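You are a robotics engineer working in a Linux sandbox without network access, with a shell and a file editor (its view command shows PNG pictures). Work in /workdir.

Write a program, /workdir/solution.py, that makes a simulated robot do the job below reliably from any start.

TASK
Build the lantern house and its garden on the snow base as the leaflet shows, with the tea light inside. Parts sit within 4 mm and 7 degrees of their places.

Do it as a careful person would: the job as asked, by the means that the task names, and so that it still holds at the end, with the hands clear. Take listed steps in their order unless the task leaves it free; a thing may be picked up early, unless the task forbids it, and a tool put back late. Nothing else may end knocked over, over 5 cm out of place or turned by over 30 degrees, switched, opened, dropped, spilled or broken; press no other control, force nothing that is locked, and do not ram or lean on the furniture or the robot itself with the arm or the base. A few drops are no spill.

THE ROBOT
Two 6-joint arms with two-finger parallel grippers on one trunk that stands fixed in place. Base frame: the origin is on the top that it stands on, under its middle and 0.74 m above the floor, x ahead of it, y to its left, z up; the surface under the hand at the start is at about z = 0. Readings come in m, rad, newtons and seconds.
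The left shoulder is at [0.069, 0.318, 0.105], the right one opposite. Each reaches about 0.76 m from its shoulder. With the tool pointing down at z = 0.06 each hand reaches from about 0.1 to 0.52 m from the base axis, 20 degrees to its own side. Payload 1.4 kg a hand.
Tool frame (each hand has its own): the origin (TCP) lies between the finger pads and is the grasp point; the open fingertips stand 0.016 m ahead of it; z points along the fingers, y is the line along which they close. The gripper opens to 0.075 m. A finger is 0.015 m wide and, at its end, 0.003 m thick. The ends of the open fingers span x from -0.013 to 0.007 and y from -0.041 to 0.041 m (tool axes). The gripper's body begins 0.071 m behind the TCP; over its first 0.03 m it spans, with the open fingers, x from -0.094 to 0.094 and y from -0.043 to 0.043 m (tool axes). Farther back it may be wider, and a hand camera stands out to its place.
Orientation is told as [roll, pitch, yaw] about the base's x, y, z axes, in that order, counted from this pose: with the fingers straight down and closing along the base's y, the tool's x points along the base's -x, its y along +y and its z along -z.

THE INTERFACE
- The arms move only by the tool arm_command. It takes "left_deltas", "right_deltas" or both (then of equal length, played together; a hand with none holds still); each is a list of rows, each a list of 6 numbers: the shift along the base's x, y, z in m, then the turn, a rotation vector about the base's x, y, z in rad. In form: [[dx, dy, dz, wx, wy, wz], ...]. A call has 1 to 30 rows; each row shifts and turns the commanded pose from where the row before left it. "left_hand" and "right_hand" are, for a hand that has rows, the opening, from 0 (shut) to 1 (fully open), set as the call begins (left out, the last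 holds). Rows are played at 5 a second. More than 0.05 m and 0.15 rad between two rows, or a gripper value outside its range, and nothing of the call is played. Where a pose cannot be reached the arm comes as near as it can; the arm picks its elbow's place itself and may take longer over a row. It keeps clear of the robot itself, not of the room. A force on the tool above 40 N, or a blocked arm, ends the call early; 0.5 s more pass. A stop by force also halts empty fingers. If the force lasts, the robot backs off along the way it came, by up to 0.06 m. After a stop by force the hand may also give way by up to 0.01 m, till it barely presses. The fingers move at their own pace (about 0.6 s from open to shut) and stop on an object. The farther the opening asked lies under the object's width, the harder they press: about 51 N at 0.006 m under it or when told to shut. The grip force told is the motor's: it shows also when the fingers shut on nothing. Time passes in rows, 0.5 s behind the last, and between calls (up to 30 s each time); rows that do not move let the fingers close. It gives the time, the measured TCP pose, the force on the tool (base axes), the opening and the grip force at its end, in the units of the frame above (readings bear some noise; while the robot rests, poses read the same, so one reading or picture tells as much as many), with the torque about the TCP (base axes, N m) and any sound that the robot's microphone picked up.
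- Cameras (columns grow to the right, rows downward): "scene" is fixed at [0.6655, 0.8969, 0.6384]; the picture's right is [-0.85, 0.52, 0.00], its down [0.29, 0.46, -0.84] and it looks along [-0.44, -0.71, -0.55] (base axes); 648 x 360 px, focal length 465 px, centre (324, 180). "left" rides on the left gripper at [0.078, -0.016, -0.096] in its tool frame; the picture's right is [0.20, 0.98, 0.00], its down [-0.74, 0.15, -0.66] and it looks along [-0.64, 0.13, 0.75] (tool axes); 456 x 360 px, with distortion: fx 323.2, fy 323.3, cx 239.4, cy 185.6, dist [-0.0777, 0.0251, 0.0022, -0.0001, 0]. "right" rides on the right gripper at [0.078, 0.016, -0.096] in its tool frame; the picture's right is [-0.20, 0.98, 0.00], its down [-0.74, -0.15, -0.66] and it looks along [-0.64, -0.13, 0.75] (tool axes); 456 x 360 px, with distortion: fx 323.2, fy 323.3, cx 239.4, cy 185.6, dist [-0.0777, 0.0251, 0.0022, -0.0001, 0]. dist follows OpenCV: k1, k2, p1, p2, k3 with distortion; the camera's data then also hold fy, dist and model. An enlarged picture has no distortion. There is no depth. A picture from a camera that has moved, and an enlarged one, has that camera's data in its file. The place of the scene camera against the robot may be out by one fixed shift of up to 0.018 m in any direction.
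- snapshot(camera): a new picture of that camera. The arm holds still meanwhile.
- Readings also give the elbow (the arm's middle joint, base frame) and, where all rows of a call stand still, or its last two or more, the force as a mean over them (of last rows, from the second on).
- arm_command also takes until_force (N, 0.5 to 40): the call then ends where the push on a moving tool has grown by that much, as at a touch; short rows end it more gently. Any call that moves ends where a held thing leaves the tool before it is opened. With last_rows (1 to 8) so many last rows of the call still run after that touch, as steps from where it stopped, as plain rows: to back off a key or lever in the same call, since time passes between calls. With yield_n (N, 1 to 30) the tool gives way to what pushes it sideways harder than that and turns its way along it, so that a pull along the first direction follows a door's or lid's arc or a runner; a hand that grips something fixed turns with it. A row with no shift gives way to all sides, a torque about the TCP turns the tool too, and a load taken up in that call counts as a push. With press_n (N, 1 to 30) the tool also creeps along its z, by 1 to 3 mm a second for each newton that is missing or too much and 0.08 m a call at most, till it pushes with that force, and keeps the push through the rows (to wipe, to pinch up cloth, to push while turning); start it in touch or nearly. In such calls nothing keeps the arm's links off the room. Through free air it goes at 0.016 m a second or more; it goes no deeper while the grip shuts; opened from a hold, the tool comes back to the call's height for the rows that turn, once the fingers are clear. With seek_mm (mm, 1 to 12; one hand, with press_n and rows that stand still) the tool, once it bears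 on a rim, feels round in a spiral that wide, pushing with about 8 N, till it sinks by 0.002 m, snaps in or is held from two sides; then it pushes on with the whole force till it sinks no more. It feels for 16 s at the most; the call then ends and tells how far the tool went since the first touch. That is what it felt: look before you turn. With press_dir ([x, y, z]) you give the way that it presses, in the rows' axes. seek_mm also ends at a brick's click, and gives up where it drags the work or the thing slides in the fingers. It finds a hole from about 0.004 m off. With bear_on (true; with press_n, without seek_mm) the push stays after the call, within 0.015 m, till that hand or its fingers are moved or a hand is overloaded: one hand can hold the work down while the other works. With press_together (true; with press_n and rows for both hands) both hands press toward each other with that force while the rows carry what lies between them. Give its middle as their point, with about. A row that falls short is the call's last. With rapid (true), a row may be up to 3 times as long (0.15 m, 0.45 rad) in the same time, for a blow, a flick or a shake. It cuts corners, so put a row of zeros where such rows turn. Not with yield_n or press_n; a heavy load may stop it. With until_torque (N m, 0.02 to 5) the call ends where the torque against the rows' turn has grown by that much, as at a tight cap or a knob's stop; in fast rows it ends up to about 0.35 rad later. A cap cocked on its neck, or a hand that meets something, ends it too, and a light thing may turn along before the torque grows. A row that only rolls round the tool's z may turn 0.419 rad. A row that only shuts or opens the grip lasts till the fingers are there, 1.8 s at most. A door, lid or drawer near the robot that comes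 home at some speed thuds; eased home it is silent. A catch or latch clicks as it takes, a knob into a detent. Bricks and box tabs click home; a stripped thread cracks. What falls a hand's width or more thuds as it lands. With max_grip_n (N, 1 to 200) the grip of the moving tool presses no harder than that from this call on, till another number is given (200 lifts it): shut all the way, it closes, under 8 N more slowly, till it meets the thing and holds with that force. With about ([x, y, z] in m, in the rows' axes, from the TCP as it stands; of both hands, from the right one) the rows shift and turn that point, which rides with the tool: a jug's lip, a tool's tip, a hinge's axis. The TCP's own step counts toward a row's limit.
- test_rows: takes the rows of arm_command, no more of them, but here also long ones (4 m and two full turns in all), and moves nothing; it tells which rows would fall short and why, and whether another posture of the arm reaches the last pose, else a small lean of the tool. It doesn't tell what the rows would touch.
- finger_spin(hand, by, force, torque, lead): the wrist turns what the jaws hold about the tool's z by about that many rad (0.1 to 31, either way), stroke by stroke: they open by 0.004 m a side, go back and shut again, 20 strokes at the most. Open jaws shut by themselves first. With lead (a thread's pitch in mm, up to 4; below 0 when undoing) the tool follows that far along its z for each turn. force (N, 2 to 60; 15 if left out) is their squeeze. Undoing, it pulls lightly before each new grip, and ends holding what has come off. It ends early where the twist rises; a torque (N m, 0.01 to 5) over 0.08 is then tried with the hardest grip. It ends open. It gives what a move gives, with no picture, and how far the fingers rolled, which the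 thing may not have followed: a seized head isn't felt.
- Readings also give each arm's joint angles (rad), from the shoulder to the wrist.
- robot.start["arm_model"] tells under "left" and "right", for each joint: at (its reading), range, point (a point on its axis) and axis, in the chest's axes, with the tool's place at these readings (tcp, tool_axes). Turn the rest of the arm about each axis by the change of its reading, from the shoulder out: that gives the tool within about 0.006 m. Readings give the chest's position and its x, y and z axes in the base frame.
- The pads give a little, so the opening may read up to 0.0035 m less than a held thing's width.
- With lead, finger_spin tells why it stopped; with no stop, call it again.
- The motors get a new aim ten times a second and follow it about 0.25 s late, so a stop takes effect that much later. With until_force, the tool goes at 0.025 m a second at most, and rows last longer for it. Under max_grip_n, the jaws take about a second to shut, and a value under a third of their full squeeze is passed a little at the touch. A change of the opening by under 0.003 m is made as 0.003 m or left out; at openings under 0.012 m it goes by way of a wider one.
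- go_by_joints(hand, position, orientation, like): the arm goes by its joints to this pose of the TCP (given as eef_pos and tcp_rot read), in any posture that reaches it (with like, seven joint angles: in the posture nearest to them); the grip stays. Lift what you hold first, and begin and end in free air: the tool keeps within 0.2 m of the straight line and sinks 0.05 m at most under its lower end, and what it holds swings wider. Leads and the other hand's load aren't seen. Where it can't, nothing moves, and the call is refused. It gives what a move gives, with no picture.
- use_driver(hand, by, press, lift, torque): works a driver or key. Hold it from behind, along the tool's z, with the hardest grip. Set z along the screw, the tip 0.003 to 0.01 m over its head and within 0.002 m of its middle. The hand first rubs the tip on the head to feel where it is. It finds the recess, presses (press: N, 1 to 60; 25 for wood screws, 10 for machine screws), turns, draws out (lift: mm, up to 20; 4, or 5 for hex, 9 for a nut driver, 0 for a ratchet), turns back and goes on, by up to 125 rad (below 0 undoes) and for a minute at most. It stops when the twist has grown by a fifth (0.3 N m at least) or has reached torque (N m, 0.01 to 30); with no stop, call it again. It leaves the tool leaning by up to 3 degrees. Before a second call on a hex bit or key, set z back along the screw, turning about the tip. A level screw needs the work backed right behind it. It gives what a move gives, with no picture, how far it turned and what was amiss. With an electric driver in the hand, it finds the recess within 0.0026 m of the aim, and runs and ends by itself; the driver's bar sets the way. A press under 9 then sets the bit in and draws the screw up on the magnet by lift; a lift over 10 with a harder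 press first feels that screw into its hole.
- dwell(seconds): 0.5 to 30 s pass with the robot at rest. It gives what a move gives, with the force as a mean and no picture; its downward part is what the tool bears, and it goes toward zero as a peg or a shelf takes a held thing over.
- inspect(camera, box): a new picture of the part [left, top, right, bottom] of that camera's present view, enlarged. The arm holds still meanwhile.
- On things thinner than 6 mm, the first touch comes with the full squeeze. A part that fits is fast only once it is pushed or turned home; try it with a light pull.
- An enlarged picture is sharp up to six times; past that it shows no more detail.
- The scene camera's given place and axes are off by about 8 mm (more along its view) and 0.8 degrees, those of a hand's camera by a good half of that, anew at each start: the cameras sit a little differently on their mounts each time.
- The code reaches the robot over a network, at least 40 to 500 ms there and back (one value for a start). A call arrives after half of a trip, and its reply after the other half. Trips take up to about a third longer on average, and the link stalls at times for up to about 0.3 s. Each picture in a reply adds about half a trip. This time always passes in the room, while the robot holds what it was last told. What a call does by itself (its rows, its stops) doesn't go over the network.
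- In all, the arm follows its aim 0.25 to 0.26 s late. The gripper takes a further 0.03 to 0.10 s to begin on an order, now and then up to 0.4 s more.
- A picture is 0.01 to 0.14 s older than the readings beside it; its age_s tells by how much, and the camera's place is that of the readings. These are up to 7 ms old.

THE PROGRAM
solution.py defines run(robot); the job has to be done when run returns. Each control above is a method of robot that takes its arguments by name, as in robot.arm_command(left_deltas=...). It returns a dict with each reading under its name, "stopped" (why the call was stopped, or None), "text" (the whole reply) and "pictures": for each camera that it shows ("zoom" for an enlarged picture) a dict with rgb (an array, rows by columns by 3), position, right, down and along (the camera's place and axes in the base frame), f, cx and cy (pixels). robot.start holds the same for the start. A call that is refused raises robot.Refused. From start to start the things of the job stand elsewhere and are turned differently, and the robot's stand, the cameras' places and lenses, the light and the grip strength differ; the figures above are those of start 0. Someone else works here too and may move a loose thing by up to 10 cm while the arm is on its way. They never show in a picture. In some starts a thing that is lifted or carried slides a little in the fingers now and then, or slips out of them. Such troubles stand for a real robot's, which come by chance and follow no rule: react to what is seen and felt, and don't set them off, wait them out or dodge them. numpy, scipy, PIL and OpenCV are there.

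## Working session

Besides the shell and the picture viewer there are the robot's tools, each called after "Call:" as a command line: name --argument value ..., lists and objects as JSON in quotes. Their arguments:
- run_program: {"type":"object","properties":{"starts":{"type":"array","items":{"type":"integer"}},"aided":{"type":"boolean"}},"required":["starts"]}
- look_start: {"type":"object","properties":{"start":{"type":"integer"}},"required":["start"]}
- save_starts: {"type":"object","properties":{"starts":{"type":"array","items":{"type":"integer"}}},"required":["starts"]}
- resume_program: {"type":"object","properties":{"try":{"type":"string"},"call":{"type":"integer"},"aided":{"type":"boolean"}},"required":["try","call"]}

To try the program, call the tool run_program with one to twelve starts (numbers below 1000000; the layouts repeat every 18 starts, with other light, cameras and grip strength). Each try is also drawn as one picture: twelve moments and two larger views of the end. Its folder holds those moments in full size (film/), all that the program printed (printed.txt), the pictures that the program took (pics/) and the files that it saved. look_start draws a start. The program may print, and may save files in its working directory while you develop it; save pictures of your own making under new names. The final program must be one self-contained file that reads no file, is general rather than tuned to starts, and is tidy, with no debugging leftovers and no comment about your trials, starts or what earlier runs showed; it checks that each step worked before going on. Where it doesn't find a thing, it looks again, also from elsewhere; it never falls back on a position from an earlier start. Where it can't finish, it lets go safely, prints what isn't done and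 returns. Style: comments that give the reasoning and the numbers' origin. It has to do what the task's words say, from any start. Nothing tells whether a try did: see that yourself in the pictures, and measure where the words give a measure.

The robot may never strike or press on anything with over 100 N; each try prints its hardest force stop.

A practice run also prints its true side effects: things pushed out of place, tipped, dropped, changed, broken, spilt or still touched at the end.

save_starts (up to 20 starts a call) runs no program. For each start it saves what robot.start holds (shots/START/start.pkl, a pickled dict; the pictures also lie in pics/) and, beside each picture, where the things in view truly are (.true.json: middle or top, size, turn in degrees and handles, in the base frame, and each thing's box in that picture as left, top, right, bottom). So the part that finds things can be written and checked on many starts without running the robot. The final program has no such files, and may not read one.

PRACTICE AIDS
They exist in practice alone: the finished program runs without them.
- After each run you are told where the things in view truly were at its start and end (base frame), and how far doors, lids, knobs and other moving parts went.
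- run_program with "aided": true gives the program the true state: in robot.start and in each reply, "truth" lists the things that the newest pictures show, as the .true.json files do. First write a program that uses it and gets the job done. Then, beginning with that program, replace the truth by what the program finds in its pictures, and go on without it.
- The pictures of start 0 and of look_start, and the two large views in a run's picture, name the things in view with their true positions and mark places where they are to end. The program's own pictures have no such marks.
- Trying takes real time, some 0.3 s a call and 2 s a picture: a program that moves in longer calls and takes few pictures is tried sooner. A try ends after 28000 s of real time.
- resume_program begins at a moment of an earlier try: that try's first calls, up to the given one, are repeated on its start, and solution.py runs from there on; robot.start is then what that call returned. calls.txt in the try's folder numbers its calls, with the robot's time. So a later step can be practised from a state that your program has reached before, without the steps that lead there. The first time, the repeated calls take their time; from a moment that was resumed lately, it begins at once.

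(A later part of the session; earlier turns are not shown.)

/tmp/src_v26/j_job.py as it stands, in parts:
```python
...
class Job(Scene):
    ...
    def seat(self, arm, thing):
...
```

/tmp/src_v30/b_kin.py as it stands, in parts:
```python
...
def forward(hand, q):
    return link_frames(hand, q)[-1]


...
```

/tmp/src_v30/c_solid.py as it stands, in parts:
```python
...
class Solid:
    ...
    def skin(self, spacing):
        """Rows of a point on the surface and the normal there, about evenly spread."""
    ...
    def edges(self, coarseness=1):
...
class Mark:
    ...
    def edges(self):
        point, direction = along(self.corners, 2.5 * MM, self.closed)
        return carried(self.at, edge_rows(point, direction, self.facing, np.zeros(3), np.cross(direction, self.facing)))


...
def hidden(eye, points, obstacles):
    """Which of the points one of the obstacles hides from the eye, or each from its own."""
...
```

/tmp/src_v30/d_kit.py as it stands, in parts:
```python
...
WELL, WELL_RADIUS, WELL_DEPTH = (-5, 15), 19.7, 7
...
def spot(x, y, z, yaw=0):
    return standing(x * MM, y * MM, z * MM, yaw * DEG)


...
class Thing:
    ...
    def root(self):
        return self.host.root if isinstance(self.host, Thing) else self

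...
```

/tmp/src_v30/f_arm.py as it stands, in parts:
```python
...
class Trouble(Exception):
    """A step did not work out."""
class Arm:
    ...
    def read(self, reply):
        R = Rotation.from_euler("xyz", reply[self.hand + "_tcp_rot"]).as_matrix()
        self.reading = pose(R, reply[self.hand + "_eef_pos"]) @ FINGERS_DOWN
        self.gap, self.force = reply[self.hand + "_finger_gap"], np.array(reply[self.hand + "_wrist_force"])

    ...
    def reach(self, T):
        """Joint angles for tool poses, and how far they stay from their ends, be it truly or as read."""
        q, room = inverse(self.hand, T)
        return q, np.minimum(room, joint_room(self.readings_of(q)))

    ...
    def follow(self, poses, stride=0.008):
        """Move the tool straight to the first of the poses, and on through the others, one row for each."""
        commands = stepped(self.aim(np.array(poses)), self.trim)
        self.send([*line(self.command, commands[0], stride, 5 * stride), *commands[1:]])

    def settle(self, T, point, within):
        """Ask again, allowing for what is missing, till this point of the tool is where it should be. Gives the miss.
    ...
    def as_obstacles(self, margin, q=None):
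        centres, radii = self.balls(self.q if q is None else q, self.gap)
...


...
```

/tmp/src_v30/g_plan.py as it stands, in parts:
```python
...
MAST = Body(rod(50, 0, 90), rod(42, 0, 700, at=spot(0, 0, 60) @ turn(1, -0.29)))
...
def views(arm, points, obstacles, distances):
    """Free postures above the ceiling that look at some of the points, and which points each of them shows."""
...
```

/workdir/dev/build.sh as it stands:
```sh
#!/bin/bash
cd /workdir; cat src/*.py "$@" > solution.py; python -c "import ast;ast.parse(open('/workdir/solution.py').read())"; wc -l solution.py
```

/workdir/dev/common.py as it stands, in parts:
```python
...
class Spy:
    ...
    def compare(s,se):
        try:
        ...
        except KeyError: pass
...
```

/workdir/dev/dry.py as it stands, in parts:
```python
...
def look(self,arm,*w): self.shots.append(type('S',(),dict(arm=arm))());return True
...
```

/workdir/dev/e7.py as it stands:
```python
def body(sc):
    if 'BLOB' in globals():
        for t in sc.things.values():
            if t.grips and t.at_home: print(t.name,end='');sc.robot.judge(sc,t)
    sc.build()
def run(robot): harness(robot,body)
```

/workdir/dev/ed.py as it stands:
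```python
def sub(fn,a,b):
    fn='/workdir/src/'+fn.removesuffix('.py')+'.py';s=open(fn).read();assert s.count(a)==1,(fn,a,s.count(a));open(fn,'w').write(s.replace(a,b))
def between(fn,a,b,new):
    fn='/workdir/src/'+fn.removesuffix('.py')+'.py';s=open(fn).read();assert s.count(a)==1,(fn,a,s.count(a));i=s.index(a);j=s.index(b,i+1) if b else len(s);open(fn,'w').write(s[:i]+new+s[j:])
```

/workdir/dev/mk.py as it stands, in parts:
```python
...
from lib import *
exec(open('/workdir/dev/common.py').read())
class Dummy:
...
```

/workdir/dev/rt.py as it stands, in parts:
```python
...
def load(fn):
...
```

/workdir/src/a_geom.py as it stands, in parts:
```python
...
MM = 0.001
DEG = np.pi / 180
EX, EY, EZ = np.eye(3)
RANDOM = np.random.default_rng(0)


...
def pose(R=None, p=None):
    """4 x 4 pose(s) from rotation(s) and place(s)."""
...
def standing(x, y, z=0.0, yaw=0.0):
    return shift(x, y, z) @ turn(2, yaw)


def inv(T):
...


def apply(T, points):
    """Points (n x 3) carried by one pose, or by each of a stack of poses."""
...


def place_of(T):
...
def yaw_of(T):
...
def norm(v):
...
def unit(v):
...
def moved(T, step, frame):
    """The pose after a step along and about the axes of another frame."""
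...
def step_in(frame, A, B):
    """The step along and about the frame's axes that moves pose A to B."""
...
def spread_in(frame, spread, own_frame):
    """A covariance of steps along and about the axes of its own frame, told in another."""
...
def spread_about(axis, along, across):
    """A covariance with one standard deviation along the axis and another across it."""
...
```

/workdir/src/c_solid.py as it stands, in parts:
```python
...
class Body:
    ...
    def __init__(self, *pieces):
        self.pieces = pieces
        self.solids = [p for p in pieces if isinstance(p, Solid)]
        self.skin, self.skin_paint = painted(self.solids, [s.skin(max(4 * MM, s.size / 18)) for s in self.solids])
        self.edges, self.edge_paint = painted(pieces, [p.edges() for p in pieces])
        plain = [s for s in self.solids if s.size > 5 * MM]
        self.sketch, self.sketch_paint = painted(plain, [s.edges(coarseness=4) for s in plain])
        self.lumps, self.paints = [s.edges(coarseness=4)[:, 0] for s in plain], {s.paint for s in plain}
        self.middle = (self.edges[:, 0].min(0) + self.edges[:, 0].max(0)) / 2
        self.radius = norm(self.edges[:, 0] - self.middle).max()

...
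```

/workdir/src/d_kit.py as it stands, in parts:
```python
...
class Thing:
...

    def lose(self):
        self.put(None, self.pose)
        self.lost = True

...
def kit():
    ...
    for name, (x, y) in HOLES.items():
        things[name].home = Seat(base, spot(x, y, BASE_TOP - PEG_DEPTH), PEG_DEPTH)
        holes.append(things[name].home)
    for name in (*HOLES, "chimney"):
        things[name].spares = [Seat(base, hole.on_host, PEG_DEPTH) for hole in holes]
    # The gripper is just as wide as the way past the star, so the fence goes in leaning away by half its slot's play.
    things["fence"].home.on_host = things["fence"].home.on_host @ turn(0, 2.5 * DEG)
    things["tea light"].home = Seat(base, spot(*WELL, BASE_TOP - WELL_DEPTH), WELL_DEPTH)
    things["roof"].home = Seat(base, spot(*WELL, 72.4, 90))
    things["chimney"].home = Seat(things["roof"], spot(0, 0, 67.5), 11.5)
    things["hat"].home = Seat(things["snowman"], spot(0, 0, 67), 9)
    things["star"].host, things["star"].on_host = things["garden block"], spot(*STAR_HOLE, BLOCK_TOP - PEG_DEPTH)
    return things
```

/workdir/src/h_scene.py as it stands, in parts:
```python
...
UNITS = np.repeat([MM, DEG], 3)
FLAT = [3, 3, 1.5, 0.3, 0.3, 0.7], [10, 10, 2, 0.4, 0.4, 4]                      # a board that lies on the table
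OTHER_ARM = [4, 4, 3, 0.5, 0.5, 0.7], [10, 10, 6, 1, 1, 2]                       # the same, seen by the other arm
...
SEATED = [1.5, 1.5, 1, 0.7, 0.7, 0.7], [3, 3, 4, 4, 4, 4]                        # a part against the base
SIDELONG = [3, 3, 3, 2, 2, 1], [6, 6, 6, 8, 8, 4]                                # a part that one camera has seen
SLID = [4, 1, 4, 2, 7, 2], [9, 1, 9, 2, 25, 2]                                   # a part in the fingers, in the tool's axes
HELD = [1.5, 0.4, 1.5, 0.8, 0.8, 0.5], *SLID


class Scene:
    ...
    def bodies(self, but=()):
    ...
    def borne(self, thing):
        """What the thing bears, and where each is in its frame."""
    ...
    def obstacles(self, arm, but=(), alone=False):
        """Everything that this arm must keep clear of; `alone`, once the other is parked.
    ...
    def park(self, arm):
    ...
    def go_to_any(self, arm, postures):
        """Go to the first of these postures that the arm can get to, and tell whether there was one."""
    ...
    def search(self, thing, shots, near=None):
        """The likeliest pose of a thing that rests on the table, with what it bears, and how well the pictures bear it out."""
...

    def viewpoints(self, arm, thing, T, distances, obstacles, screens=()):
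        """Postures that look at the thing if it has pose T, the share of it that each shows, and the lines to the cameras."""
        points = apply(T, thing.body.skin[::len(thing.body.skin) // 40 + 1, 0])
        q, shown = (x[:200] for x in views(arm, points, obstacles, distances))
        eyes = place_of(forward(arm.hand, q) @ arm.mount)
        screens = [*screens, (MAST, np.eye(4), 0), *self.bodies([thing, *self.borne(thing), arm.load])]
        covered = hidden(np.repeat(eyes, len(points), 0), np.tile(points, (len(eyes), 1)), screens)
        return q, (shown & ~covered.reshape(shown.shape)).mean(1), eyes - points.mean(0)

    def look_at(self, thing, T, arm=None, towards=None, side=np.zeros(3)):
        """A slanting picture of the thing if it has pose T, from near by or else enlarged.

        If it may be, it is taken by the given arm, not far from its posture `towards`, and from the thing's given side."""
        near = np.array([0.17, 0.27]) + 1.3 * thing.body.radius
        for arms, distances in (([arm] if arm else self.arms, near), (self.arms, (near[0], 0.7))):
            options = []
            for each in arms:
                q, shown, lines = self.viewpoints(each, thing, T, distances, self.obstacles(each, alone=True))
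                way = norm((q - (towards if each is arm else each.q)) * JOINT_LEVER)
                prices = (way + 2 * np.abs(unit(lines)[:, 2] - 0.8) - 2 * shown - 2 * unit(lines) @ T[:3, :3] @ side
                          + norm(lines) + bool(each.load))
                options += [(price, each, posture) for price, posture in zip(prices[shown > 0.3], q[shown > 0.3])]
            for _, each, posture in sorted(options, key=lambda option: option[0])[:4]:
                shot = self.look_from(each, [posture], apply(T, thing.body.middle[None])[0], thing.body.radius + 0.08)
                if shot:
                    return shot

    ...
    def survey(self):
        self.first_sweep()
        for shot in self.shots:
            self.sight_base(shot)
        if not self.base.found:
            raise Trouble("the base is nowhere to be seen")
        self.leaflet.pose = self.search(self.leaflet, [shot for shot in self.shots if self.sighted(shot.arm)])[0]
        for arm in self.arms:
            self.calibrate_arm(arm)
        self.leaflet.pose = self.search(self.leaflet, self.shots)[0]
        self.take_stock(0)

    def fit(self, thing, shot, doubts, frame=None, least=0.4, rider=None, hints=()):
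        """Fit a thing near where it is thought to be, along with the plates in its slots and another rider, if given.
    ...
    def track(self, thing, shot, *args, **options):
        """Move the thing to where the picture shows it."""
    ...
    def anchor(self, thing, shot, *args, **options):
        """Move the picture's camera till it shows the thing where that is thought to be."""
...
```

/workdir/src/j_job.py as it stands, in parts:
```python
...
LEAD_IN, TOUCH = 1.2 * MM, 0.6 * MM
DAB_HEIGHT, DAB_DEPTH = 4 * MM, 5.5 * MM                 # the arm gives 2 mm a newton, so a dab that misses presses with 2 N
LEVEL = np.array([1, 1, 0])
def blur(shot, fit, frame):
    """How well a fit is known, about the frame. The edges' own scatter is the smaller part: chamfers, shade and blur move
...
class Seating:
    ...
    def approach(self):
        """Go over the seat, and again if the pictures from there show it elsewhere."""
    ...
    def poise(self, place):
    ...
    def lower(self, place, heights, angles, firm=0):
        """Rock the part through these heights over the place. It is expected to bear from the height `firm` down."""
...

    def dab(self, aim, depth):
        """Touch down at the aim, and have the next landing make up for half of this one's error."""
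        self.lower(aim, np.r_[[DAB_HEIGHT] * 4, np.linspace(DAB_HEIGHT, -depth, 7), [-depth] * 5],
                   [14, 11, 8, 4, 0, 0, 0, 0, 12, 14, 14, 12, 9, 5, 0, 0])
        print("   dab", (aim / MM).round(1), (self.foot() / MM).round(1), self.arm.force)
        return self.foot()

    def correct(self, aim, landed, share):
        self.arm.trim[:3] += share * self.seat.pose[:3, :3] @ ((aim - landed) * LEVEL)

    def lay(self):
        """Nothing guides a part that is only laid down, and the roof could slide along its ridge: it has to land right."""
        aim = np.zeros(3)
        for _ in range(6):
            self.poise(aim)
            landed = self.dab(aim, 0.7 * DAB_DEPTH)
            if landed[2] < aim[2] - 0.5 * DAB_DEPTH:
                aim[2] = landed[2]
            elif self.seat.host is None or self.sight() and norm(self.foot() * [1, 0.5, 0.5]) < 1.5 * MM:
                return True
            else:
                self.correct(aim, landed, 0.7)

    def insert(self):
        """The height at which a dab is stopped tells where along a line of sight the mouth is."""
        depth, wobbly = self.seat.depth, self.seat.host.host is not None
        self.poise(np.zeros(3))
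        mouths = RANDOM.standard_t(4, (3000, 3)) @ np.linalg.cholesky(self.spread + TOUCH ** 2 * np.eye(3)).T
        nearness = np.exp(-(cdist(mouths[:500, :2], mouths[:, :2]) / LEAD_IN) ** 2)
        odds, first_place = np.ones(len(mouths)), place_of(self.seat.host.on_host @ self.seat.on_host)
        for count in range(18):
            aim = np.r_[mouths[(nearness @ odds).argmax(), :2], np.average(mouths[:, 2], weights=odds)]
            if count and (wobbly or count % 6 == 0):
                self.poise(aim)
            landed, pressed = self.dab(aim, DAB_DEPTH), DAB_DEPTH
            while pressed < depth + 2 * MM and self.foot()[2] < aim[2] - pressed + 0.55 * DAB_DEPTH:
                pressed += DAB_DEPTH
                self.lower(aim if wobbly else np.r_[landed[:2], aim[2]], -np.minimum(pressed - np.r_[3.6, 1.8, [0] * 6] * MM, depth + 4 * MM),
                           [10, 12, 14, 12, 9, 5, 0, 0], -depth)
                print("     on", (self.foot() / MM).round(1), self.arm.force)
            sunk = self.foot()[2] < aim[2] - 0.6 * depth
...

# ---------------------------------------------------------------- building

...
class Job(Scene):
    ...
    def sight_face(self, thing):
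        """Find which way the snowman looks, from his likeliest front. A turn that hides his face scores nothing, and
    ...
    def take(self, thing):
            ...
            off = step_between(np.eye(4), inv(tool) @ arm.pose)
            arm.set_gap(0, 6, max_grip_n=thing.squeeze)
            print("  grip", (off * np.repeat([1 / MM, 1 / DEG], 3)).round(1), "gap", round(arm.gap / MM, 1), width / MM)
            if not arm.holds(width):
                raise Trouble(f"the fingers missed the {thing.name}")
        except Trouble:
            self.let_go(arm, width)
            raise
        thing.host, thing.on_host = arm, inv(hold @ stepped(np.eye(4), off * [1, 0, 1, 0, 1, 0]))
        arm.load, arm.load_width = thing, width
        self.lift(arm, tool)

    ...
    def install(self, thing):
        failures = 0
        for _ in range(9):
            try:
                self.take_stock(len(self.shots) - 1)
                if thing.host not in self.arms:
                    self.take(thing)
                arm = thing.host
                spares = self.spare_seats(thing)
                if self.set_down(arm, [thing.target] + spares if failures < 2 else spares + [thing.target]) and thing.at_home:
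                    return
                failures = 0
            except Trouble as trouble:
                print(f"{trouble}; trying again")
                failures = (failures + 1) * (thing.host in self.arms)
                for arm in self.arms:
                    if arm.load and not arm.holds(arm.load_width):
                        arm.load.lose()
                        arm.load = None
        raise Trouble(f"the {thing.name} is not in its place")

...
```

```bash
cd /workdir; diff -r /tmp/src_v30 src | grep -c '^[<>]'; sed -n 1,110p src/j_job.py
```

```text
132


# ---------------------------------------------------------------- seating a part

# A chamfer of 1.2 mm leads a tab or peg in, and the hand lands to about 0.7 mm. A picture tells a seat's place as well
# as that across the line of sight, but worse along it, so the other arm watches from the side. Then the part is dabbed
# onto its seat, each time where the mouth is now likeliest to be, till it sinks.
LEAD_IN, TOUCH = 1.2 * MM, 0.6 * MM
DAB_HEIGHT, DAB_DEPTH = 4 * MM, 5.5 * MM                 # the arm gives 2 mm a newton, so a dab that misses presses with 2 N
LEVEL = np.array([1, 1, 0])


def blur(shot, fit, frame):
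    """How well a fit is known, about the frame. The edges' own scatter is the smaller part: chamfers, shade and blur move
    an outline by about 0.3 mm, which changes its size, and so the distance that it seems to have."""
    line = place_of(shot.pose) - place_of(frame)
    size = min(0.06, norm(np.ptp(fit.outlines[0].points, axis=0)) / 2)
    floor = block_diag(spread_about(line, 0.3 * MM * norm(line) / size, 0.3 * MM), spread_about(line, 0.3 * MM / size / 2, 0.3 * MM / size * 2))
    return spread_in(frame, fit.spread, fit.frame) + floor


class Seating:
    """Brings an arm's load onto its target. Places are those of the load's foot, counted from the middle of the seat's mouth."""

    def __init__(self, job, arm, guise):
        self.job, self.arm, self.thing, self.seat, self.guise = job, arm, arm.load, arm.load.target, guise
        self.bottom = -self.seat.depth * EZ
        self.watcher, self.side_on_host, self.spread = None, None, None

    def tool(self, foot):
        return self.seat.pose @ pose(p=foot - self.bottom) @ self.guise @ inv(self.thing.on_host)

    def foot(self):
        return place_of(inv(self.seat.pose) @ self.thing.pose) + self.bottom

    def post_watcher(self):
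        """Send the other arm where it sees much of the part at a slant, best along the fingers' closing line."""
        job, thing, other = self.job, self.thing, self.job.other(self.arm)
        poised = self.tool(DAB_HEIGHT * EZ)
        q, shown, lines = job.viewpoints(other, thing, poised @ thing.on_host, (0.25, 0.75), job.obstacles(other) + self.arm.as_obstacles(0.035),
                                         self.arm.as_obstacles(0, self.arm.reach(poised)[0]))
        own = unit(place_of(poised @ self.arm.mount) - place_of(self.seat.pose))
        prices = norm(lines) - 3 * shown - np.abs(unit(lines) @ poised[:3, 1]) + 2 * (unit(lines) @ own) ** 2
        if not len(q): print("  nowatch", other.hand)
        if job.go_to_any(other, q[np.argsort(prices)]):
            self.watcher = other
            k = prices.argmin();print("  watch", len(q), shown[k].round(2), norm(lines[k]).round(2), (unit(lines[k]) @ poised[:3, :3]).round(2), (unit(lines[k]) @ own).round(2))

    def sight_seat(self, shot, side, frame):
        """Move the seat to where the own camera sees it, and the watcher's camera to match. Gives how well each is known."""
        job, host = self.job, self.seat.host
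        if not host:
            return np.diag((np.array(FLAT[0]) * UNITS) ** 2), None
        own = job.track(host.root, shot, FLAT, frame, rider=host)
        if side and self.side_on_host is not None:
            side.pose = host.root.pose @ self.side_on_host
        other = side and job.anchor(host.root, side, OTHER_ARM, frame, 0.5, rider=host)
        if not (own or other) and False in (own, other):
            host.root.lose()
            raise Trouble(f"the {host.root.name} is not where it was")
        if other:
            self.side_on_host = inv(host.root.pose) @ side.pose
        if host.host:
            own, other = job.track(host, shot, SEATED), side and job.anchor(host, side, SEATED)
        return blur(shot, own, frame) if own else np.diag((np.array(FLAT[0]) * UNITS) ** 2), other and blur(side, other, frame)

    def sight(self, doubts=HELD):
        """See where the part is against its seat, and how well that is known. Tells whether any camera saw it.

        The own camera sees a plate edge on, so it is trusted with a large slide only where the watcher sees nothing."""
        job, thing, host = self.job, self.thing, self.seat.host
        frame, tool = pose(p=place_of(thing.pose)), self.arm.pose if thing.host is self.arm else None
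        shot = job.look(self.arm)
        side = self.watcher and job.look(self.watcher, apply(thing.pose, thing.body.middle[None] / 2)[0], 0.05 + 0.6 * thing.body.radius)
        seat_spread, side_spread = self.sight_seat(shot, side, pose(p=place_of(self.seat.pose)))
        other = isinstance(side_spread, np.ndarray) and job.fit(thing, side, SIDELONG, least=0.5)
        slid = [moved(thing.pose, step_in(tool, thing.pose, other.pose) * [1, 0, 1, 0, 1, 0], tool)] if other and tool is not None else []
        own = job.track(thing, shot, doubts[:1] if other else doubts, tool, hints=slid)
        spread = blur(shot, own, frame) if own else np.diag((np.array(SIDELONG[0]) * UNITS) ** 2)
        both = spread + seat_spread
        if other:
            apart = step_in(frame, thing.pose, other.pose)
            weight = np.linalg.inv(both + side_spread + blur(side, other, frame))
            thing.pose, seat_step = moved(thing.pose, spread @ weight @ apart, frame), -seat_spread @ weight @ apart
            host.root.pose = moved(host.root.pose, seat_step * [1, 1, 1, 0, 0, 1], frame)
            unsettled = (apart - both @ weight @ apart) * (1 - np.r_[np.zeros(6)])
            print("   fused", (both @ weight @ apart / UNITS).round(1), (unsettled / UNITS).round(1), round(np.sqrt(apart @ weight @ apart), 1))
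            both = (both - both @ weight @ both) * max(1, apart @ weight @ apart / 6)
        self.spread = self.seat.pose[:3, :3].T @ both[:3, :3] @ self.seat.pose[:3, :3]
        job.robot.compare(self)
        return bool(own or other)

    def approach(self):
        """Go over the seat, and again if the pictures from there show it elsewhere."""
        self.job.park(self.job.other(self.arm))
        for attempt in range(3):
            above = raised(self.arm, self.tool(self.bottom), self.seat.aside)
            if attempt and norm(place_of(above) - place_of(self.arm.pose)) < 8 * MM:
                break
            self.job.travel(self.arm, self.arm.reach(above)[0], rest=2)
            if self.seat.host and not attempt:
                self.post_watcher()
            self.sight()

    def poise(self, place):
        self.arm.follow([self.tool(place + DAB_HEIGHT * EZ)], 0.004)
        self.arm.settle(self.tool(place + DAB_HEIGHT * EZ), place_of(self.thing.on_host), 1.2 * MM)
        self.sight()

    def lower(self, place, heights, angles, firm=0):
```

```bash
cd /workdir; cat > /tmp/e.py <<'E'
import sys;sys.path.insert(0,'/workdir/dev')
from ed import *
between('j_job','def blur(','    def approach(self):','''def blur(shot, fit, frame, doubt):
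    """The covariance, about the frame, of a fitted pose, or the given doubt where there is no fit.

    Chamfers and shade move an outline a little, which changes its size, and so the distance that it seems to have."""
    if not fit:
        return np.diag((doubt * UNITS) ** 2)
    line = place_of(shot.pose) - place_of(frame)
    share = EDGE_BIAS / min(0.06, norm(np.ptp(fit.outlines[0].points, axis=0)) / 2)
    bias = block_diag(spread_about(line, share * norm(line), EDGE_BIAS), spread_about(line, share / 2, share * 2))
    return spread_in(frame, fit.spread, fit.frame) + bias


class Seating:
    """Brings an arm's load onto its target. Places are those of the load's foot, counted from the middle of the seat's mouth."""

    def __init__(self, job, arm, guise):
        self.job, self.arm, self.thing, self.seat, self.guise = job, arm, arm.load, arm.load.target, guise
        self.bottom = -self.seat.depth * EZ
        self.watcher, self.side_on_host = None, None     # the other arm, and its camera's pose against the seat's board
        self.spread = None                               # the covariance of the foot's place
        self.nudge = np.zeros(3)                         # makes up for what the dabs have been landing off

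    def tool(self, foot):
        return self.seat.pose @ pose(p=foot - self.bottom) @ self.guise @ inv(self.thing.on_host)

    def foot(self, tool=None):
        """The foot's place now, or with the tool at another pose."""
        return place_of(inv(self.seat.pose) @ (self.thing.pose if tool is None else tool @ self.thing.on_host)) + self.bottom

    def post_watcher(self):
        """Send the other arm where it sees much of the part and of the seat, across the own camera's line of sight and best
        along the fingers' closing line."""
        job, thing, host, other = self.job, self.thing, self.seat.host, self.job.other(self.arm)
        poised = self.tool(DAB_HEIGHT * EZ)
        rim = apply(host.pose, host.body.edges[:, 0])
        rim = rim[np.argsort(norm(rim - place_of(self.seat.pose)))[:120:4]]
        screens = job.bodies([thing, host]) + self.arm.as_obstacles(0, self.arm.reach(poised)[0])
        q, shown, lines = viewpoints(other, np.vstack([rim, apply(poised @ thing.on_host, thing.body.dots)]), (0.25, 0.75),
                                     job.obstacles(other) + self.arm.as_obstacles(0.035), screens)
        own = unit(place_of(poised @ self.arm.mount) - place_of(self.seat.pose))
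        seen = 1.5 * shown[:, :len(rim)].mean(1) + 2.5 * shown[:, len(rim):].mean(1)
        prices = norm(lines) - seen - np.abs(unit(lines) @ poised[:3, 1]) + 2 * (unit(lines) @ own) ** 2
        if not len(q): print("  nowatch", other.hand)
        if job.go_to_any(other, q[np.argsort(prices)]):
            self.watcher = other
            k = prices.argmin();print("  watch", len(q), shown[k, :30].mean().round(2), shown[k, 30:].mean().round(2), norm(lines[k]).round(2), (unit(lines[k]) @ poised[:3, :3]).round(2), (unit(lines[k]) @ own).round(2))

    def sight_seat(self, shot, side):
        """Move the seat to where the own camera sees it, and the watcher's camera to match. Gives both fits."""
        job, host, mouth = self.job, self.seat.host, pose(p=place_of(self.seat.pose))
        own = job.track(host.root, shot, FLAT, mouth, rider=host)
        if self.side_on_host is not None:
            side.pose = host.root.pose @ self.side_on_host
        other = side and job.anchor(host.root, side, OTHER_ARM, mouth, 0.5, rider=host)
        if not (own or other) and False in (own, other):
            host.root.lose()
            raise Trouble(f"the {host.root.name} is not where it was")
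        if other:
            self.side_on_host = inv(host.root.pose) @ side.pose
        return (job.track(host, shot, SEATED), side and job.anchor(host, side, SEATED)) if host.host else (own, other)

    def sight(self, doubts=HELD):
        """See where the part is against its seat, and how well that is known. Tells whether any camera saw it.

        The own camera sees a plate edge on, so it seeks a large slide only where the watcher does not show it."""
        job, thing, host = self.job, self.thing, self.seat.host
        frame, tool = pose(p=place_of(thing.pose)), self.arm.pose if thing.host is self.arm else None
        shot = job.look(self.arm)
        side = self.watcher and job.look(self.watcher, apply(thing.pose, thing.body.middle[None] / 2)[0], 0.05 + 0.6 * thing.body.radius)
        own_seat, side_seat = self.sight_seat(shot, side) if host else (None, None)
        other = side_seat and job.fit(thing, side, SIDELONG, least=0.5)
        slid = [moved(thing.pose, step_in(tool, thing.pose, other.pose) * SLIDING, tool)] if other and tool is not None else []
        own = job.track(thing, shot, doubts[:1] if other else doubts, tool, hints=slid)
        part_spread, seat_spread = blur(shot, own, frame, SIDELONG[0]), blur(shot, own_seat, frame, FLAT[0])
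        spread = part_spread + seat_spread
        if other:                                            # a Kalman step, shared out between the part and its seat
            weight = np.linalg.inv(spread + blur(side, side_seat, frame, None) + blur(side, other, frame, None))
            apart = step_in(frame, thing.pose, other.pose)
            T = moved(thing.pose, part_spread @ weight @ apart, frame)
            host.root.pose = moved(host.root.pose, -seat_spread @ weight @ apart * [1, 1, 1, 0, 0, 1], frame)
            thing.pose = T
            print("   fused", (spread @ weight @ apart / UNITS).round(1), ((apart - spread @ weight @ apart) / UNITS).round(1), round(np.sqrt(apart @ weight @ apart), 1))
            spread = (spread - spread @ weight @ spread) * max(1, apart @ weight @ apart / 6)
        self.spread = self.seat.pose[:3, :3].T @ spread[:3, :3] @ self.seat.pose[:3, :3]
        job.robot.compare(self)
        return bool(own or other)

    def may_be_home(self, slack):
        """Whether the last look lets the foot be within about `slack` of the seat's bottom."""
        miss = self.foot() - self.bottom
        return miss @ np.linalg.solve(4 * self.spread + slack ** 2 * np.eye(3), miss) < 1

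''')
between('j_job','    def poise(self, place):','    def lower(self','''    def poise(self, place):
        tool = self.tool(place + DAB_HEIGHT * EZ + self.seat.own_aside / 4)
        self.arm.follow([tool], 0.004)
        self.arm.settle(tool, place_of(self.thing.on_host), 1.2 * MM)
        self.sight()

''')
between('j_job','    def dab(self, aim, depth):','# ---------------------------------------------------------------- building','''    def dab(self, aim, depth):
        """Touch down at the aim. The next dab makes up for half of this one's error, but does not fight an obstacle."""
        self.lower(aim + self.nudge, np.r_[[DAB_HEIGHT] * 4, np.linspace(DAB_HEIGHT, -depth, 7), [-depth] * 5],
                   [14, 11, 8, 4, 0, 0, 0, 0, 12, 14, 14, 12, 9, 5, 0, 0])
        self.nudge = np.clip(self.nudge + (aim - self.foot()) * LEVEL / 2, -1.5 * MM, 1.5 * MM)
        print("   dab", (aim / MM).round(1), (self.foot() / MM).round(1), self.arm.force)
        return self.foot()

    def lay(self):
        """Nothing guides a part that is only laid down, and the roof could slide along its ridge: it has to land right."""
        aim = np.zeros(3)
        for _ in range(6):
            self.poise(aim)
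            landed = self.dab(aim, 0.7 * DAB_DEPTH)
            if landed[2] < aim[2] - 0.5 * DAB_DEPTH:
                aim[2] = landed[2]
            elif self.seat.host is None or self.sight() and norm(self.foot() * [1, 0.5, 0.3]) < 1.5 * MM:
                return True

    def likeliest_mouth(self, misses):
        """Where to dab next, given the tool poses that were asked for and reached by the dabs that did not sink.

        The height at which they were stopped tells where along a line of sight the mouth is."""
        mouths = RANDOM.standard_t(3, (3000, 3)) @ np.linalg.cholesky(self.spread + TOUCH ** 2 * np.eye(3)).T
        odds = np.ones(len(mouths))
        if misses:
            feet = self.foot(np.array(misses))
            near = np.exp(-(norm(mouths[:, None, None, :2] - feet[..., :2]) / LEAD_IN) ** 4)
            odds = (1 - near * [0.4, 0.8]).prod((1, 2)) / (1 + ((mouths[:, 2] - np.median(feet[:, 1, 2])) / TOUCH) ** 2) ** 1.5
        gains = np.exp(-(cdist(mouths[:600, :2], mouths[:, :2]) / LEAD_IN) ** 2) @ odds
        return np.r_[mouths[gains.argmax(), :2], np.average(mouths[:, 2], weights=odds)]

    def insert(self):
        depth, wobbly = self.seat.depth, self.seat.host.host is not None
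        aim, misses = np.zeros(3), []
        for count in range(20):
            if wobbly or count % 5 == 0:
                self.poise(aim)
            if not count:
                first_place = place_of(self.seat.host.on_host @ self.seat.on_host)
            aim = self.likeliest_mouth(misses)
            landed, pressed = self.dab(aim, DAB_DEPTH), DAB_DEPTH
            misses.append([self.tool(aim), self.arm.pose])
            while pressed < depth + 2 * MM and self.foot()[2] < aim[2] - pressed + 0.55 * DAB_DEPTH:
                pressed += DAB_DEPTH
                self.lower(aim if wobbly else np.r_[landed[:2], aim[2]], -np.minimum(pressed - np.r_[3.6, 1.8, [0] * 6] * MM, depth + 4 * MM),
                           [10, 12, 14, 12, 9, 5, 0, 0], -depth)
                print("     on", (self.foot() / MM).round(1), self.arm.force)
            sunk = self.foot()[2] < aim[2] - 0.6 * depth
            if sunk:
                self.sight()
                sunk = self.may_be_home(3.5 * MM)
                print("   home", sunk, ((self.foot() - self.bottom) / MM).round(1), self.arm.force)
            on_base = self.seat.host.on_host @ self.seat.on_host
            drift = (place_of(on_base) - first_place) @ on_base[:3, :3] * LEVEL
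            if wobbly and norm(drift) > 1.5 * MM:          # the part has dragged its host along: drag it back
                print("     back", (drift / MM).round(1))
                self.lower(self.foot() - drift, np.full(6, -3 * MM), [10, 12, 9, 5, 0, 0])
            if sunk:
                return True
            if self.foot()[2] < aim[2] - DAB_DEPTH:
                self.arm.follow([self.tool(np.r_[self.foot()[:2], aim[2] + DAB_HEIGHT])], 0.003)

    def sits(self):
        """Whether the part, once let go, is on its seat, with a margin against the 4 mm and 7 degrees allowed."""
        seen, miss = self.sight(SEATED), self.thing.miss(self.seat)
        print("   sits", seen, self.may_be_home(2.7 * MM), (miss / UNITS).round(1))
        if not (seen and self.may_be_home(2.7 * MM)) or norm(miss[3:5]) > 4.5 * DEG:
            return False
        if self.thing.has_face and self.seat is self.thing.home:
            self.job.sight_face(self.thing)
            if abs(self.thing.miss(self.seat)[5]) > 4 * DEG:
                return False
        self.thing.on_host = self.seat.on_host @ (np.eye(4) if self.seat is self.thing.home else self.guise)
        return True


''')
sub('j_job','LEVEL = np.array([1, 1, 0])\n','EDGE_BIAS = 0.3 * MM\n')
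sub('a_geom','EX, EY, EZ = np.eye(3)\n','EX, EY, EZ = np.eye(3)\nLEVEL = np.array([1, 1, 0])\n')
sub('h_scene','HELD = [1.5, 0.4, 1.5, 0.8, 0.8, 0.5], *SLID\n','HELD = [1.5, 0.4, 1.5, 0.8, 0.8, 0.5], *SLID\nSLIDING = [1, 0, 1, 0, 1, 0]                                                     # the ways in which it can move there\n')
sub('j_job','off * [1, 0, 1, 0, 1, 0]','off * SLIDING')
sub('j_job','''else spares + [thing.target]) and thing.at_home:''','''else spares + [thing.target]) and thing.target is thing.home:''')
sub('j_job','''        self.job.park(self.job.other(self.arm))
        for attempt''','''        self.job.park(self.job.other(self.arm))
        if self.seat.host:
            self.seat.host.root.level()
        for attempt''')
sub('d_kit','''    def lose(self):''','''    def level(self):
        """Lay a board flat on the table again, after looks that have placed it against one arm's posture."""
        self.pose = standing(*place_of(self.pose)[:2], 0, yaw_of(self.pose))

    def lose(self):''')
sub('c_solid','''        self.edges, self.edge_paint = painted''','''        self.dots = self.skin[::len(self.skin) // 40 + 1, 0]
        self.edges, self.edge_paint = painted''')
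between('h_scene','    def viewpoints(self','    def look_at(self','')
sub('h_scene','''                q, shown, lines = self.viewpoints(each, thing, T, distances, self.obstacles(each, alone=True))
''','''                screens = self.bodies([thing, *self.borne(thing), each.load])
                q, shown, lines = viewpoints(each, apply(T, thing.body.dots), distances, self.obstacles(each, alone=True), screens)
                shown = shown.mean(1)
''')
open('/workdir/src/g_plan.py','a').write('''

def viewpoints(arm, points, distances, obstacles, screens):
    """Such postures, which points each shows past the screens, and the lines from the points to the cameras."""
    q, shown = (x[:200] for x in views(arm, points, obstacles, distances))
    eyes = place_of(forward(arm.hand, q) @ arm.mount)
    covered = hidden(np.repeat(eyes, len(points), 0), np.tile(points, (len(eyes), 1)), [*screens, (MAST, np.eye(4), 0)])
    return q, shown & ~covered.reshape(shown.shape), eyes - points.mean(0)
''')
E
python /tmp/e.py; grep -n "\[1, 1, 0\]" src/*.py | cut -c1-80; cat dev/dry.py; cd dev; timeout 500 python sb.py 030_start25 white tall fence
```

```text
src/a_geom.py:14:LEVEL = np.array([1, 1, 0])
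src/e_vision.py:234:                poses.append(pose(p=(ground - point) * [1, 1
src/g_plan.py:17:    return pose(p=arm_foot(hand) * [1, 1, 0])
src/g_plan.py:53:    out = unit((place_of(T) - arm_foot(arm.hand)) * [1, 1, 0])
src/i_grasp.py:18:    axis = np.cross(unit((place_of(tools) - arm_foot(arm.hand)
# whole motion logic on a kinematic stand-in with true poses
from t7 import *
import io,contextlib,re
mark=lambda sc,l: print('#',l) if l in sc.things else 0
import lib;lib.mark=mark
Fake.judge=lambda *a:0
def look(self,arm,*w): self.shots.append(type('S',(),dict(arm=arm))());return True
Scene.look=look;Job.sight=lambda s,t,shot,*a: shot or (_ for _ in ()).throw(Trouble('no view of '+t.name));Job.sight_face=lambda s,t:0
Seating.sight=lambda s,*a:True
def down(s): s.arm.follow([s.tool(s.bottom)]);return True
Seating.insert=Seating.lay=down;Arm.holds=lambda s,w:True
_sg=Arm.set_gap
def sg(s,g,rows=2,**o): _sg(s,max(g,0.005),rows)
Arm.set_gap=sg
_r=lib.route;fails=[0,0]
def rt(*a):
    t=time.time();r=_r(*a);fails[r is None]+=1
    if r is None: print('noroute')
    if r is None or time.time()-t>1.5: pickle.dump((a[0].hand,a[0].errors,a[1:]),open(f'/tmp/noroute_{n}_{sum(fails)}.pkl','wb'))
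    return r
lib.route=rt
for n in [int(x) for x in sys.argv[1:]] or range(18):
    sc=true_scene(n);sc.__class__=Job;sc.robot=sc.arms[0].robot;t0=time.time();fails[:]=0,0
    for a in sc.arms: a.command=a.reading;sc.robot.T[a.hand]=a.reading
    for a in sc.arms: a.set_gap(0.075)
    for t in sc.things.values():
        if t.name in SLOTS and t.name!='star': t.put(sc.things['rack'],t.pose)
    f=io.StringIO()
    with contextlib.redirect_stdout(f):
        try: sc.build()
        except Trouble as e: print('TROUBLE',e)
    txt=f.getvalue();open(f'/tmp/dry_{n}.txt','w').write(txt);out=[]
    for sec in txt.split('# ')[1:]:
        name=sec.split('\n')[0];w=re.findall(r'watch (\d+) ([\d.]+) ([\d.]+) \[(.*)\] (\S+)',sec);notes=[l for l in sec.split('\n') if 'trying' in l or 'TROUBLE' in l or l=='noroute']
        if not w: notes.append('NOWATCH')
        notes+=[f'w {x[1]} d{x[2]} cos{x[4]}' for x in w if float(x[1])<0.6 or abs(float(x[4]))>0.7]
        if sec.count('sits')>1: notes.append(f'x{sec.count("sits")}')
        if notes: out.append(name+': '+', '.join(notes)+';')
    print(n,'rows',sc.robot.rows,fails,round(time.time()-t0),*out,flush=True)
25 white gable 1.5 -0.4 -1.1     z2.0 | 1.2 0.4 -0.5      z1.6
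25 white gable 1.7 -0.4 -1.5     z2.3 | 1.4 0.3 -0.8      z1.8
25 tall tree   -0.2 -0.2 -1.3    z0.8 | 0.4 0.5 -0.2      z1.0
25 tall tree   -0.5 -0.3 -0.7    z0.6 | 0.3 0.5 -0.2      z1.0
25 fence       0.0 -0.4 0.1      z0.5 | 0.0 0.1 0.6       z1.0
25 fence       0.5 -0.3 -0.4     z0.8 | -0.1 0.1 0.7      z1.1
poised: rms [0.77 0.35 0.54] lateral median 0.60 max 1.41 z median 1.1 max 1.8 time 39
```

```bash
cd /workdir; grep -h -A12 "over roof" runs/028_start1/printed.txt runs/029_start21/printed.txt | grep "TRUE\|sits\|dab" | head; cat > /tmp/e.py <<'E'
import sys;sys.path.insert(0,'/workdir/dev')
from ed import *
sub('h_scene','''        self.leaflet.pose = self.search(self.leaflet, self.shots)[0]
''','''        self.leaflet.pose = self.search(self.leaflet, self.shots)[0]
        if not self.leaflet.found:
            raise Trouble("the leaflet is nowhere to be seen")
''')
sub('d_kit','spot(*WELL, 72.4, 90)','spot(*WELL, 73, 90)')
E
python /tmp/e.py; sed -i 's/\* \[1, 1, 0\]/* LEVEL/' src/e_vision.py src/g_plan.py src/i_grasp.py; cd dev; sed -i 's/^Seating.sight=lambda s,\*a:True/Seating.sight=lambda s,*a:True;Seating.may_be_home=lambda *a:True/; s/watch (\\d+) (\[\\d.\]+) /watch (\\d+) [\\d.]+ ([\\d.]+) /' dry.py; timeout 550 python dry.py 3 2
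```

```text
   dab [0. 0. 0.] [ 0.4  2.8 12.1] [-0.5  1.7  4.5]
   sits True [ 0.9 -7.7 -0.9 -2.7  0.   0.4]
   sits True [ 7.2  2.7  5.7 10.1  0.1 -0.1]
   dab [0. 0. 0.] [ 0.8 -0.3  3.4] [ 1.6 -0.4  5.9]
   sits True [ 0.1  2.   2.  -0.8  0.6  1.6]
   dab [0. 0. 0.] [-1.2 -0.8  0.8] [ 0.9 -0.6  2. ]
   sits True [-1.1 -0.2  0.2 -0.1 -0.3 -0.1]
  TRUE [-0. -1.  1.] foot 0.073 tilt 0 yaw -90 base [0.3, 0.04] -90.0
3 rows 2313 [76, 0] 87 tea light: w 0.86 d0.33 cos0.8; tall tree: w 0.9 d0.33 cos0.71, x2; snowman: w 0.45 d0.31 cos0.09, x2;
2 rows 2420 [72, 0] 70 right wall: w 0.95 d0.37 cos0.71; small tree: w 0.54 d0.4 cos0.47; snowman: w 0.57 d0.38 cos0.38; fence: w 0.95 d0.4 cos0.88, x2;
```

```bash
cd /workdir; dev/build.sh dev/common.py dev/e7.py; cat > dev/sum.py <<'E'
# one line for each part of a run
import sys,re
for d in sys.argv[1:]:
    txt=open(f'/workdir/runs/{d}/printed.txt').read();print('==',d)
    secs=re.split(r'# mark (?!over)',txt)
    print('  survey:',' '.join(l[:60] for l in secs[0].split('\n') if l and not l.startswith(('find','   track'))),'finds',secs[0].count('find '))
    for sec in secs[1:]:
        L=sec.split('\n');plans=[l.split() for l in L if l.startswith('  plan')];true=[l[7:].split(' base')[0] for l in L if 'TRUE' in l]
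        odd=[l.strip()[:90] for l in L[1:] if l and not l.startswith(('  ','# ','find')) or 'WATCH' in l or l.startswith('  !') or 'nowatch' in l or 'back' in l]
        print(' %-22s'%L[0],plans and ' '.join(plans[-1][1:]),'| grips',sec.count('  grip'),'dabs',sec.count(' dab '),'wide',sec.count('WIDE'),'|',*true[-1:])
        for o in odd[:8]: print('        ',o)
E
```

```text
2187 solution.py
```

Call:
run_program --starts '[39,20]' --aided true

```text
start 39: the program ran to its end; ended at 1525 s after 523 calls; force stops 0; side effects: none; picture: runs/031_start39/film.png
truly, at the start (base frame, m): snow base middle [0.3, 0.04, 0.01], turned -90.0 degrees; battery tea light middle [0.181, -0.19, 0.019], turned -163.0 degrees; red door gable middle [0.403, 0.297, 0.066], turned -74.0 degrees; white back gable middle [0.456, 0.312, 0.066], turned -74.0 degrees; side wall middle [0.297, 0.267, 0.043], turned -74.0 degrees; side wall middle [0.35, 0.282, 0.043], turned -74.0 degrees; picket fence middle [0.244, 0.252, 0.029], turned -74.0 degrees; grey roof middle [0.46, 0.059, 0.04], turned -95.0 degrees; orange chimney middle [0.156, -0.06, 0.021], turned -12.0 degrees; tall fir tree middle [0.387, -0.341, 0.055], turned 118.0 degrees; small fir tree middle [0.126, -0.01, 0.038], turned 64.0 degrees; star post middle [0.4, -0.201, 0.063], turned -89.0 degrees; black top hat middle [0.419, -0.278, 0.009], turned 1.0 degrees; wall block middle [0.355, 0.284, 0.008], turned -74.0 degrees; garden block middle [0.399, -0.166, 0.008], turned -89.0 degrees; lantern house leaflet middle [0.641, 0.112, 0.133], turned -91.0 degrees
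truly, at the end (base frame, m): snow base middle [0.3, 0.04, 0.01], turned -90.0 degrees; red door gable middle [0.273, 0.045, 0.07], turned -90.0 degrees; white back gable middle [0.357, 0.045, 0.07], turned -90.0 degrees; side wall middle [0.315, 0.087, 0.047], turned 0.0 degrees; side wall middle [0.315, 0.002, 0.047], turned 0.0 degrees; picket fence middle [0.234, 0.118, 0.033], turned -90.0 degrees; grey roof middle [0.315, 0.045, 0.113], turned -90.0 degrees; orange chimney middle [0.316, 0.045, 0.162], turned -35.0 degrees; tall fir tree middle [0.345, 0.138, 0.065], turned 58.0 degrees; wooden snowman middle [0.26, -0.052, 0.048], turned -91.0 degrees; star post middle [0.282, 0.138, 0.067], turned -90.0 degrees; black top hat middle [0.26, -0.052, 0.086], turned -99.0 degrees
1 0 5 
   track r hat WIDE 0.91 79 [-0.3  1.5 -0.4] [-0.7  1.1  7.5]
  grip [ 0.  -0.9  0.5 -0.2 -0.1 -0. ] gap 17.7 19.0
  watch 62 1.0 0.79 0.35 [-0.49 -0.74 -0.46] 0.01
   track r base  0.72 203 [ 1.   2.3 -0.9] [0.2 0.3 0.4]
   track l base  0.83 147 [ 0.4 -3.1  1.7] [-0.2 -0.2 -0.2]
   track r snowman  0.73 86 [-0.   0.1 -0.1] [-0.  0. -0.]
   track l snowman  0.82 108 [ 0.1 -0.2 -0. ] [ 0.1 -0.  -0. ]
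   track l hat  0.62 40 [ 0.1 -1.2 -4.6] [2.6 1.6 0. ]
   track r hat  0.39 16 [0.5 0.2 1.1] [-0.3 -0.  -0. ]
   fused [-0.6  0.7 -3.7  1.3  1.1  0. ] [ 0.7 -1.9 -0.9  1.3  0.6  0. ] 1.6
   = foot [ 2.9 -0.8 18.2] true-est [ 0. -0. -0.] tilt 0 0.9
# mark over hat 507 342
   track r base  0.66 181 [-0.2 -0.2 -0.7] [-0.   0.1 -0. ]
   track l base  0.84 190 [ 0.4 -0.1  0.2] [-0.1 -0.2 -0. ]
   track r snowman  0.65 70 [-0.1  0.1 -0. ] [ 0.   0.1 -0. ]
   track l snowman  0.78 122 [ 0.1 -0.1 -0.1] [0.3 0.1 0. ]
   track l hat  0.68 46 [ 0.6 -2.  -1.8] [1.7 1.1 0. ]
   track r hat  0.51 21 [-0.4  0.2  0.9] [-0.3 -0.2 -0. ]
   fused [ 0.2  0.   0.1  0.9  0.5 -0.2] [ 0.8 -1.8 -1.   1.   0.3  0.2] 0.9
   = foot [-0.9 -0.4  3.3] true-est [-0.  0.  1.] tilt 1 1.1
   dab [ 0.1 -0.  -0. ] [ 2.3 -1.  -5.8] [-0.2  1.3 -0.3]
     on [ 0.6  0.6 -9.8] [-1.5 -0.3  0.2]
     on [ 0.1  1.2 -9.8] [ 0.8 -0.2  2.9]
   track r base  0.68 192 [ 0.5  0.4 -0.6] [-0.1  0.3  0.4]
   track l base  0.73 172 [ 2.5 -1.6 -0.8] [0.1 0.2 0.7]
   track r snowman  0.64 65 [-0.1  0.1 -0.1] [-0.1  0.5 -0. ]
   track l snowman  0.78 112 [-0.8  0.3  0.3] [0.2 0.8 0. ]
   track l hat  0.71 46 [ 0.1 -1.5 -1.3] [0.9 0.3 0. ]
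   track r hat  0.51 21 [-0.2 -0.   0.2] [-0.1  0.  -0. ]
   fused [-0.2  0.  -0.3  0.5  0.2 -0.1] [ 0.5 -1.5 -0.8  0.5  0.1  0.1] 0.5
   = foot [ 0.2  0.1 -9.4] true-est [-0.  2.  1.] tilt 1 0.9
   home True [ 0.2  0.1 -0.4] [ 0.8 -0.2  2.9]
   track r base  0.52 151 [-0.3 -0.3  0.6] [ 0.  -0.1 -0.4]
   track l base  0.77 178 [-1.5  1.6  1.2] [-0.2 -0.3 -0.8]
   track r snowman  0.54 50 [-0.2 -0.   0.1] [-0.1 -0.2  0. ]
   track l snowman  0.78 112 [ 0.5 -0.2 -0.2] [ 0.4 -0.2 -0. ]
   track l hat  0.71 60 [ 0.4 -0.4 -0.5] [-0.3  1.4  0. ]
   track r hat  0.87 76 [ 0.2 -0.2 -0.9] [ 0.1  0.2 -0. ]
   fused [ 0.2 -0.1  0.5 -0.3  1.   0.3] [ 0.  -0.1 -0.1 -0.1  0.2 -0.2] 0.6
   = foot [ 0.3  0.4 -9.4] true-est [ 0. -1.  1.] tilt 2 1.9
   sits True True [ 0.6 -0.2 -0.4 -0.2  0.9  0. ]
  TRUE [ 0. -0.  0.] foot 0.076 tilt 2 yaw -9 base [0.3, 0.04] -90.0
cpu 368 calls 523 pics 181

start 20: the program ran to its end; ended at 240 s after 65 calls; force stops 0; side effects: none; picture: runs/031_start20/film.png
truly, at the start (base frame, m): snow base middle [0.316, 0.303, 0.01], turned -41.0 degrees; battery tea light middle [0.136, 0.25, 0.019], turned 159.0 degrees; red door gable middle [0.508, 0.407, 0.066], turned -124.0 degrees; white back gable middle [0.553, 0.377, 0.066], turned -124.0 degrees; side wall middle [0.416, 0.469, 0.043], turned -124.0 degrees; side wall middle [0.462, 0.438, 0.043], turned -124.0 degrees; picket fence middle [0.371, 0.499, 0.029], turned -124.0 degrees; grey roof middle [0.431, 0.12, 0.04], turned -135.0 degrees; orange chimney middle [0.174, 0.202, 0.021], turned 3.0 degrees; tall fir tree middle [0.287, 0.078, 0.055], turned -62.0 degrees; small fir tree middle [-0.039, 0.102, 0.038], turned -55.0 degrees; wooden snowman middle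 [0.22, 0.16, 0.038], turned 156.0 degrees; star post middle [0.198, -0.031, 0.063], turned -134.0 degrees; black top hat middle [0.083, -0.051, 0.009], turned -85.0 degrees; garden block middle [0.223, -0.006, 0.008], turned -134.0 degrees; lantern house leaflet middle [0.55, -0.005, 0.133], turned -136.0 degrees
truly, at the end (base frame, m): snow base middle [0.316, 0.303, 0.01], turned -41.0 degrees; battery tea light middle [0.136, 0.25, 0.019], turned 159.0 degrees; red door gable middle [0.508, 0.407, 0.066], turned -124.0 degrees; white back gable middle [0.553, 0.377, 0.066], turned -124.0 degrees; side wall middle [0.416, 0.469, 0.043], turned -124.0 degrees; side wall middle [0.462, 0.438, 0.043], turned -124.0 degrees; picket fence middle [0.371, 0.499, 0.029], turned -124.0 degrees; grey roof middle [0.431, 0.12, 0.04], turned -135.0 degrees; orange chimney middle [0.174, 0.202, 0.021], turned 3.0 degrees; tall fir tree middle [0.287, 0.078, 0.055], turned -62.0 degrees; small fir tree middle [-0.039, 0.102, 0.038], turned -55.0 degrees; wooden snowman middle [0.22, 0.16, 0.038], turned 156.0 degrees; star post middle [0.198, -0.031, 0.063], turned -134.0 degrees; garden block middle [0.223, -0.006, 0.008], turned -134.0 degrees; wall block middle [0.466, 0.435, 0.008], turned -124.0 degrees
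find rack 0.11 0.16 [ 0.     0.001 -0.002]
find garden block 0.24 0.3 [-0.004 -0.001  0.001]
find roof 0.33 0.34 [ 0.001 -0.001 -0.   ]
find tall tree 0.24 0.32 [-0.002 -0.002  0.   ]
find small tree 0.15 0.34 [ 0.016 -0.069 -0.02 ]
find tea light 0.28 0.23 [-0.003  0.     0.   ]
find snowman 0.13 0.22 [ 0.    -0.001 -0.   ]
find chimney 0.21 0.25 [-0.004 -0.001  0.001]
find hat 0.25 0.36 [ 0.     0.001 -0.004]
# mark tea light 55 86
  plan left 4.0 0 5 
   track r tea light  0.63 64 [-0.1  0.2 -0. ] [ 0.1 -0.   0. ]
  plan left 4.0 0 5 
   track l tea light  0.75 76 [ 1.3 -0.2  0. ] [ 0.  -0.2  0.1]
  ! 62 None ["left hand out of reach, approached as far as the arm can: row 4 (row 4: the arm would meet the robot's body; short by 0.006 m and 0.0 rad)"]
^^^^^^^^^^^^^^^^^^^^^^^
  File "solution.py", line 1116, in follow
    self.send([*line(self.command, commands[0], stride, 5 * stride), *commands[1:]])
    ~~~~~~~~~^^^^^^^^^^^^^^^^^^^^^^^^^^^^^^^^^^^^^^^^^^^^^^^^^^^^^^^^^^^^^^^^^^^^^^^
  File "solution.py", line 1096, in send
    reply = self.robot.arm_command(**{self.hand + "_deltas": rows}, **options)
  File "solution.py", line 2144, in f
    r=getattr(s.r,k)(**kw);s.note(r);s.last=r;s.n+=1
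           ~~~~~~~~~~~~^^
Refused: row 7 steps farther than a row can; nothing moved

cpu 88 calls 64 pics 25
```

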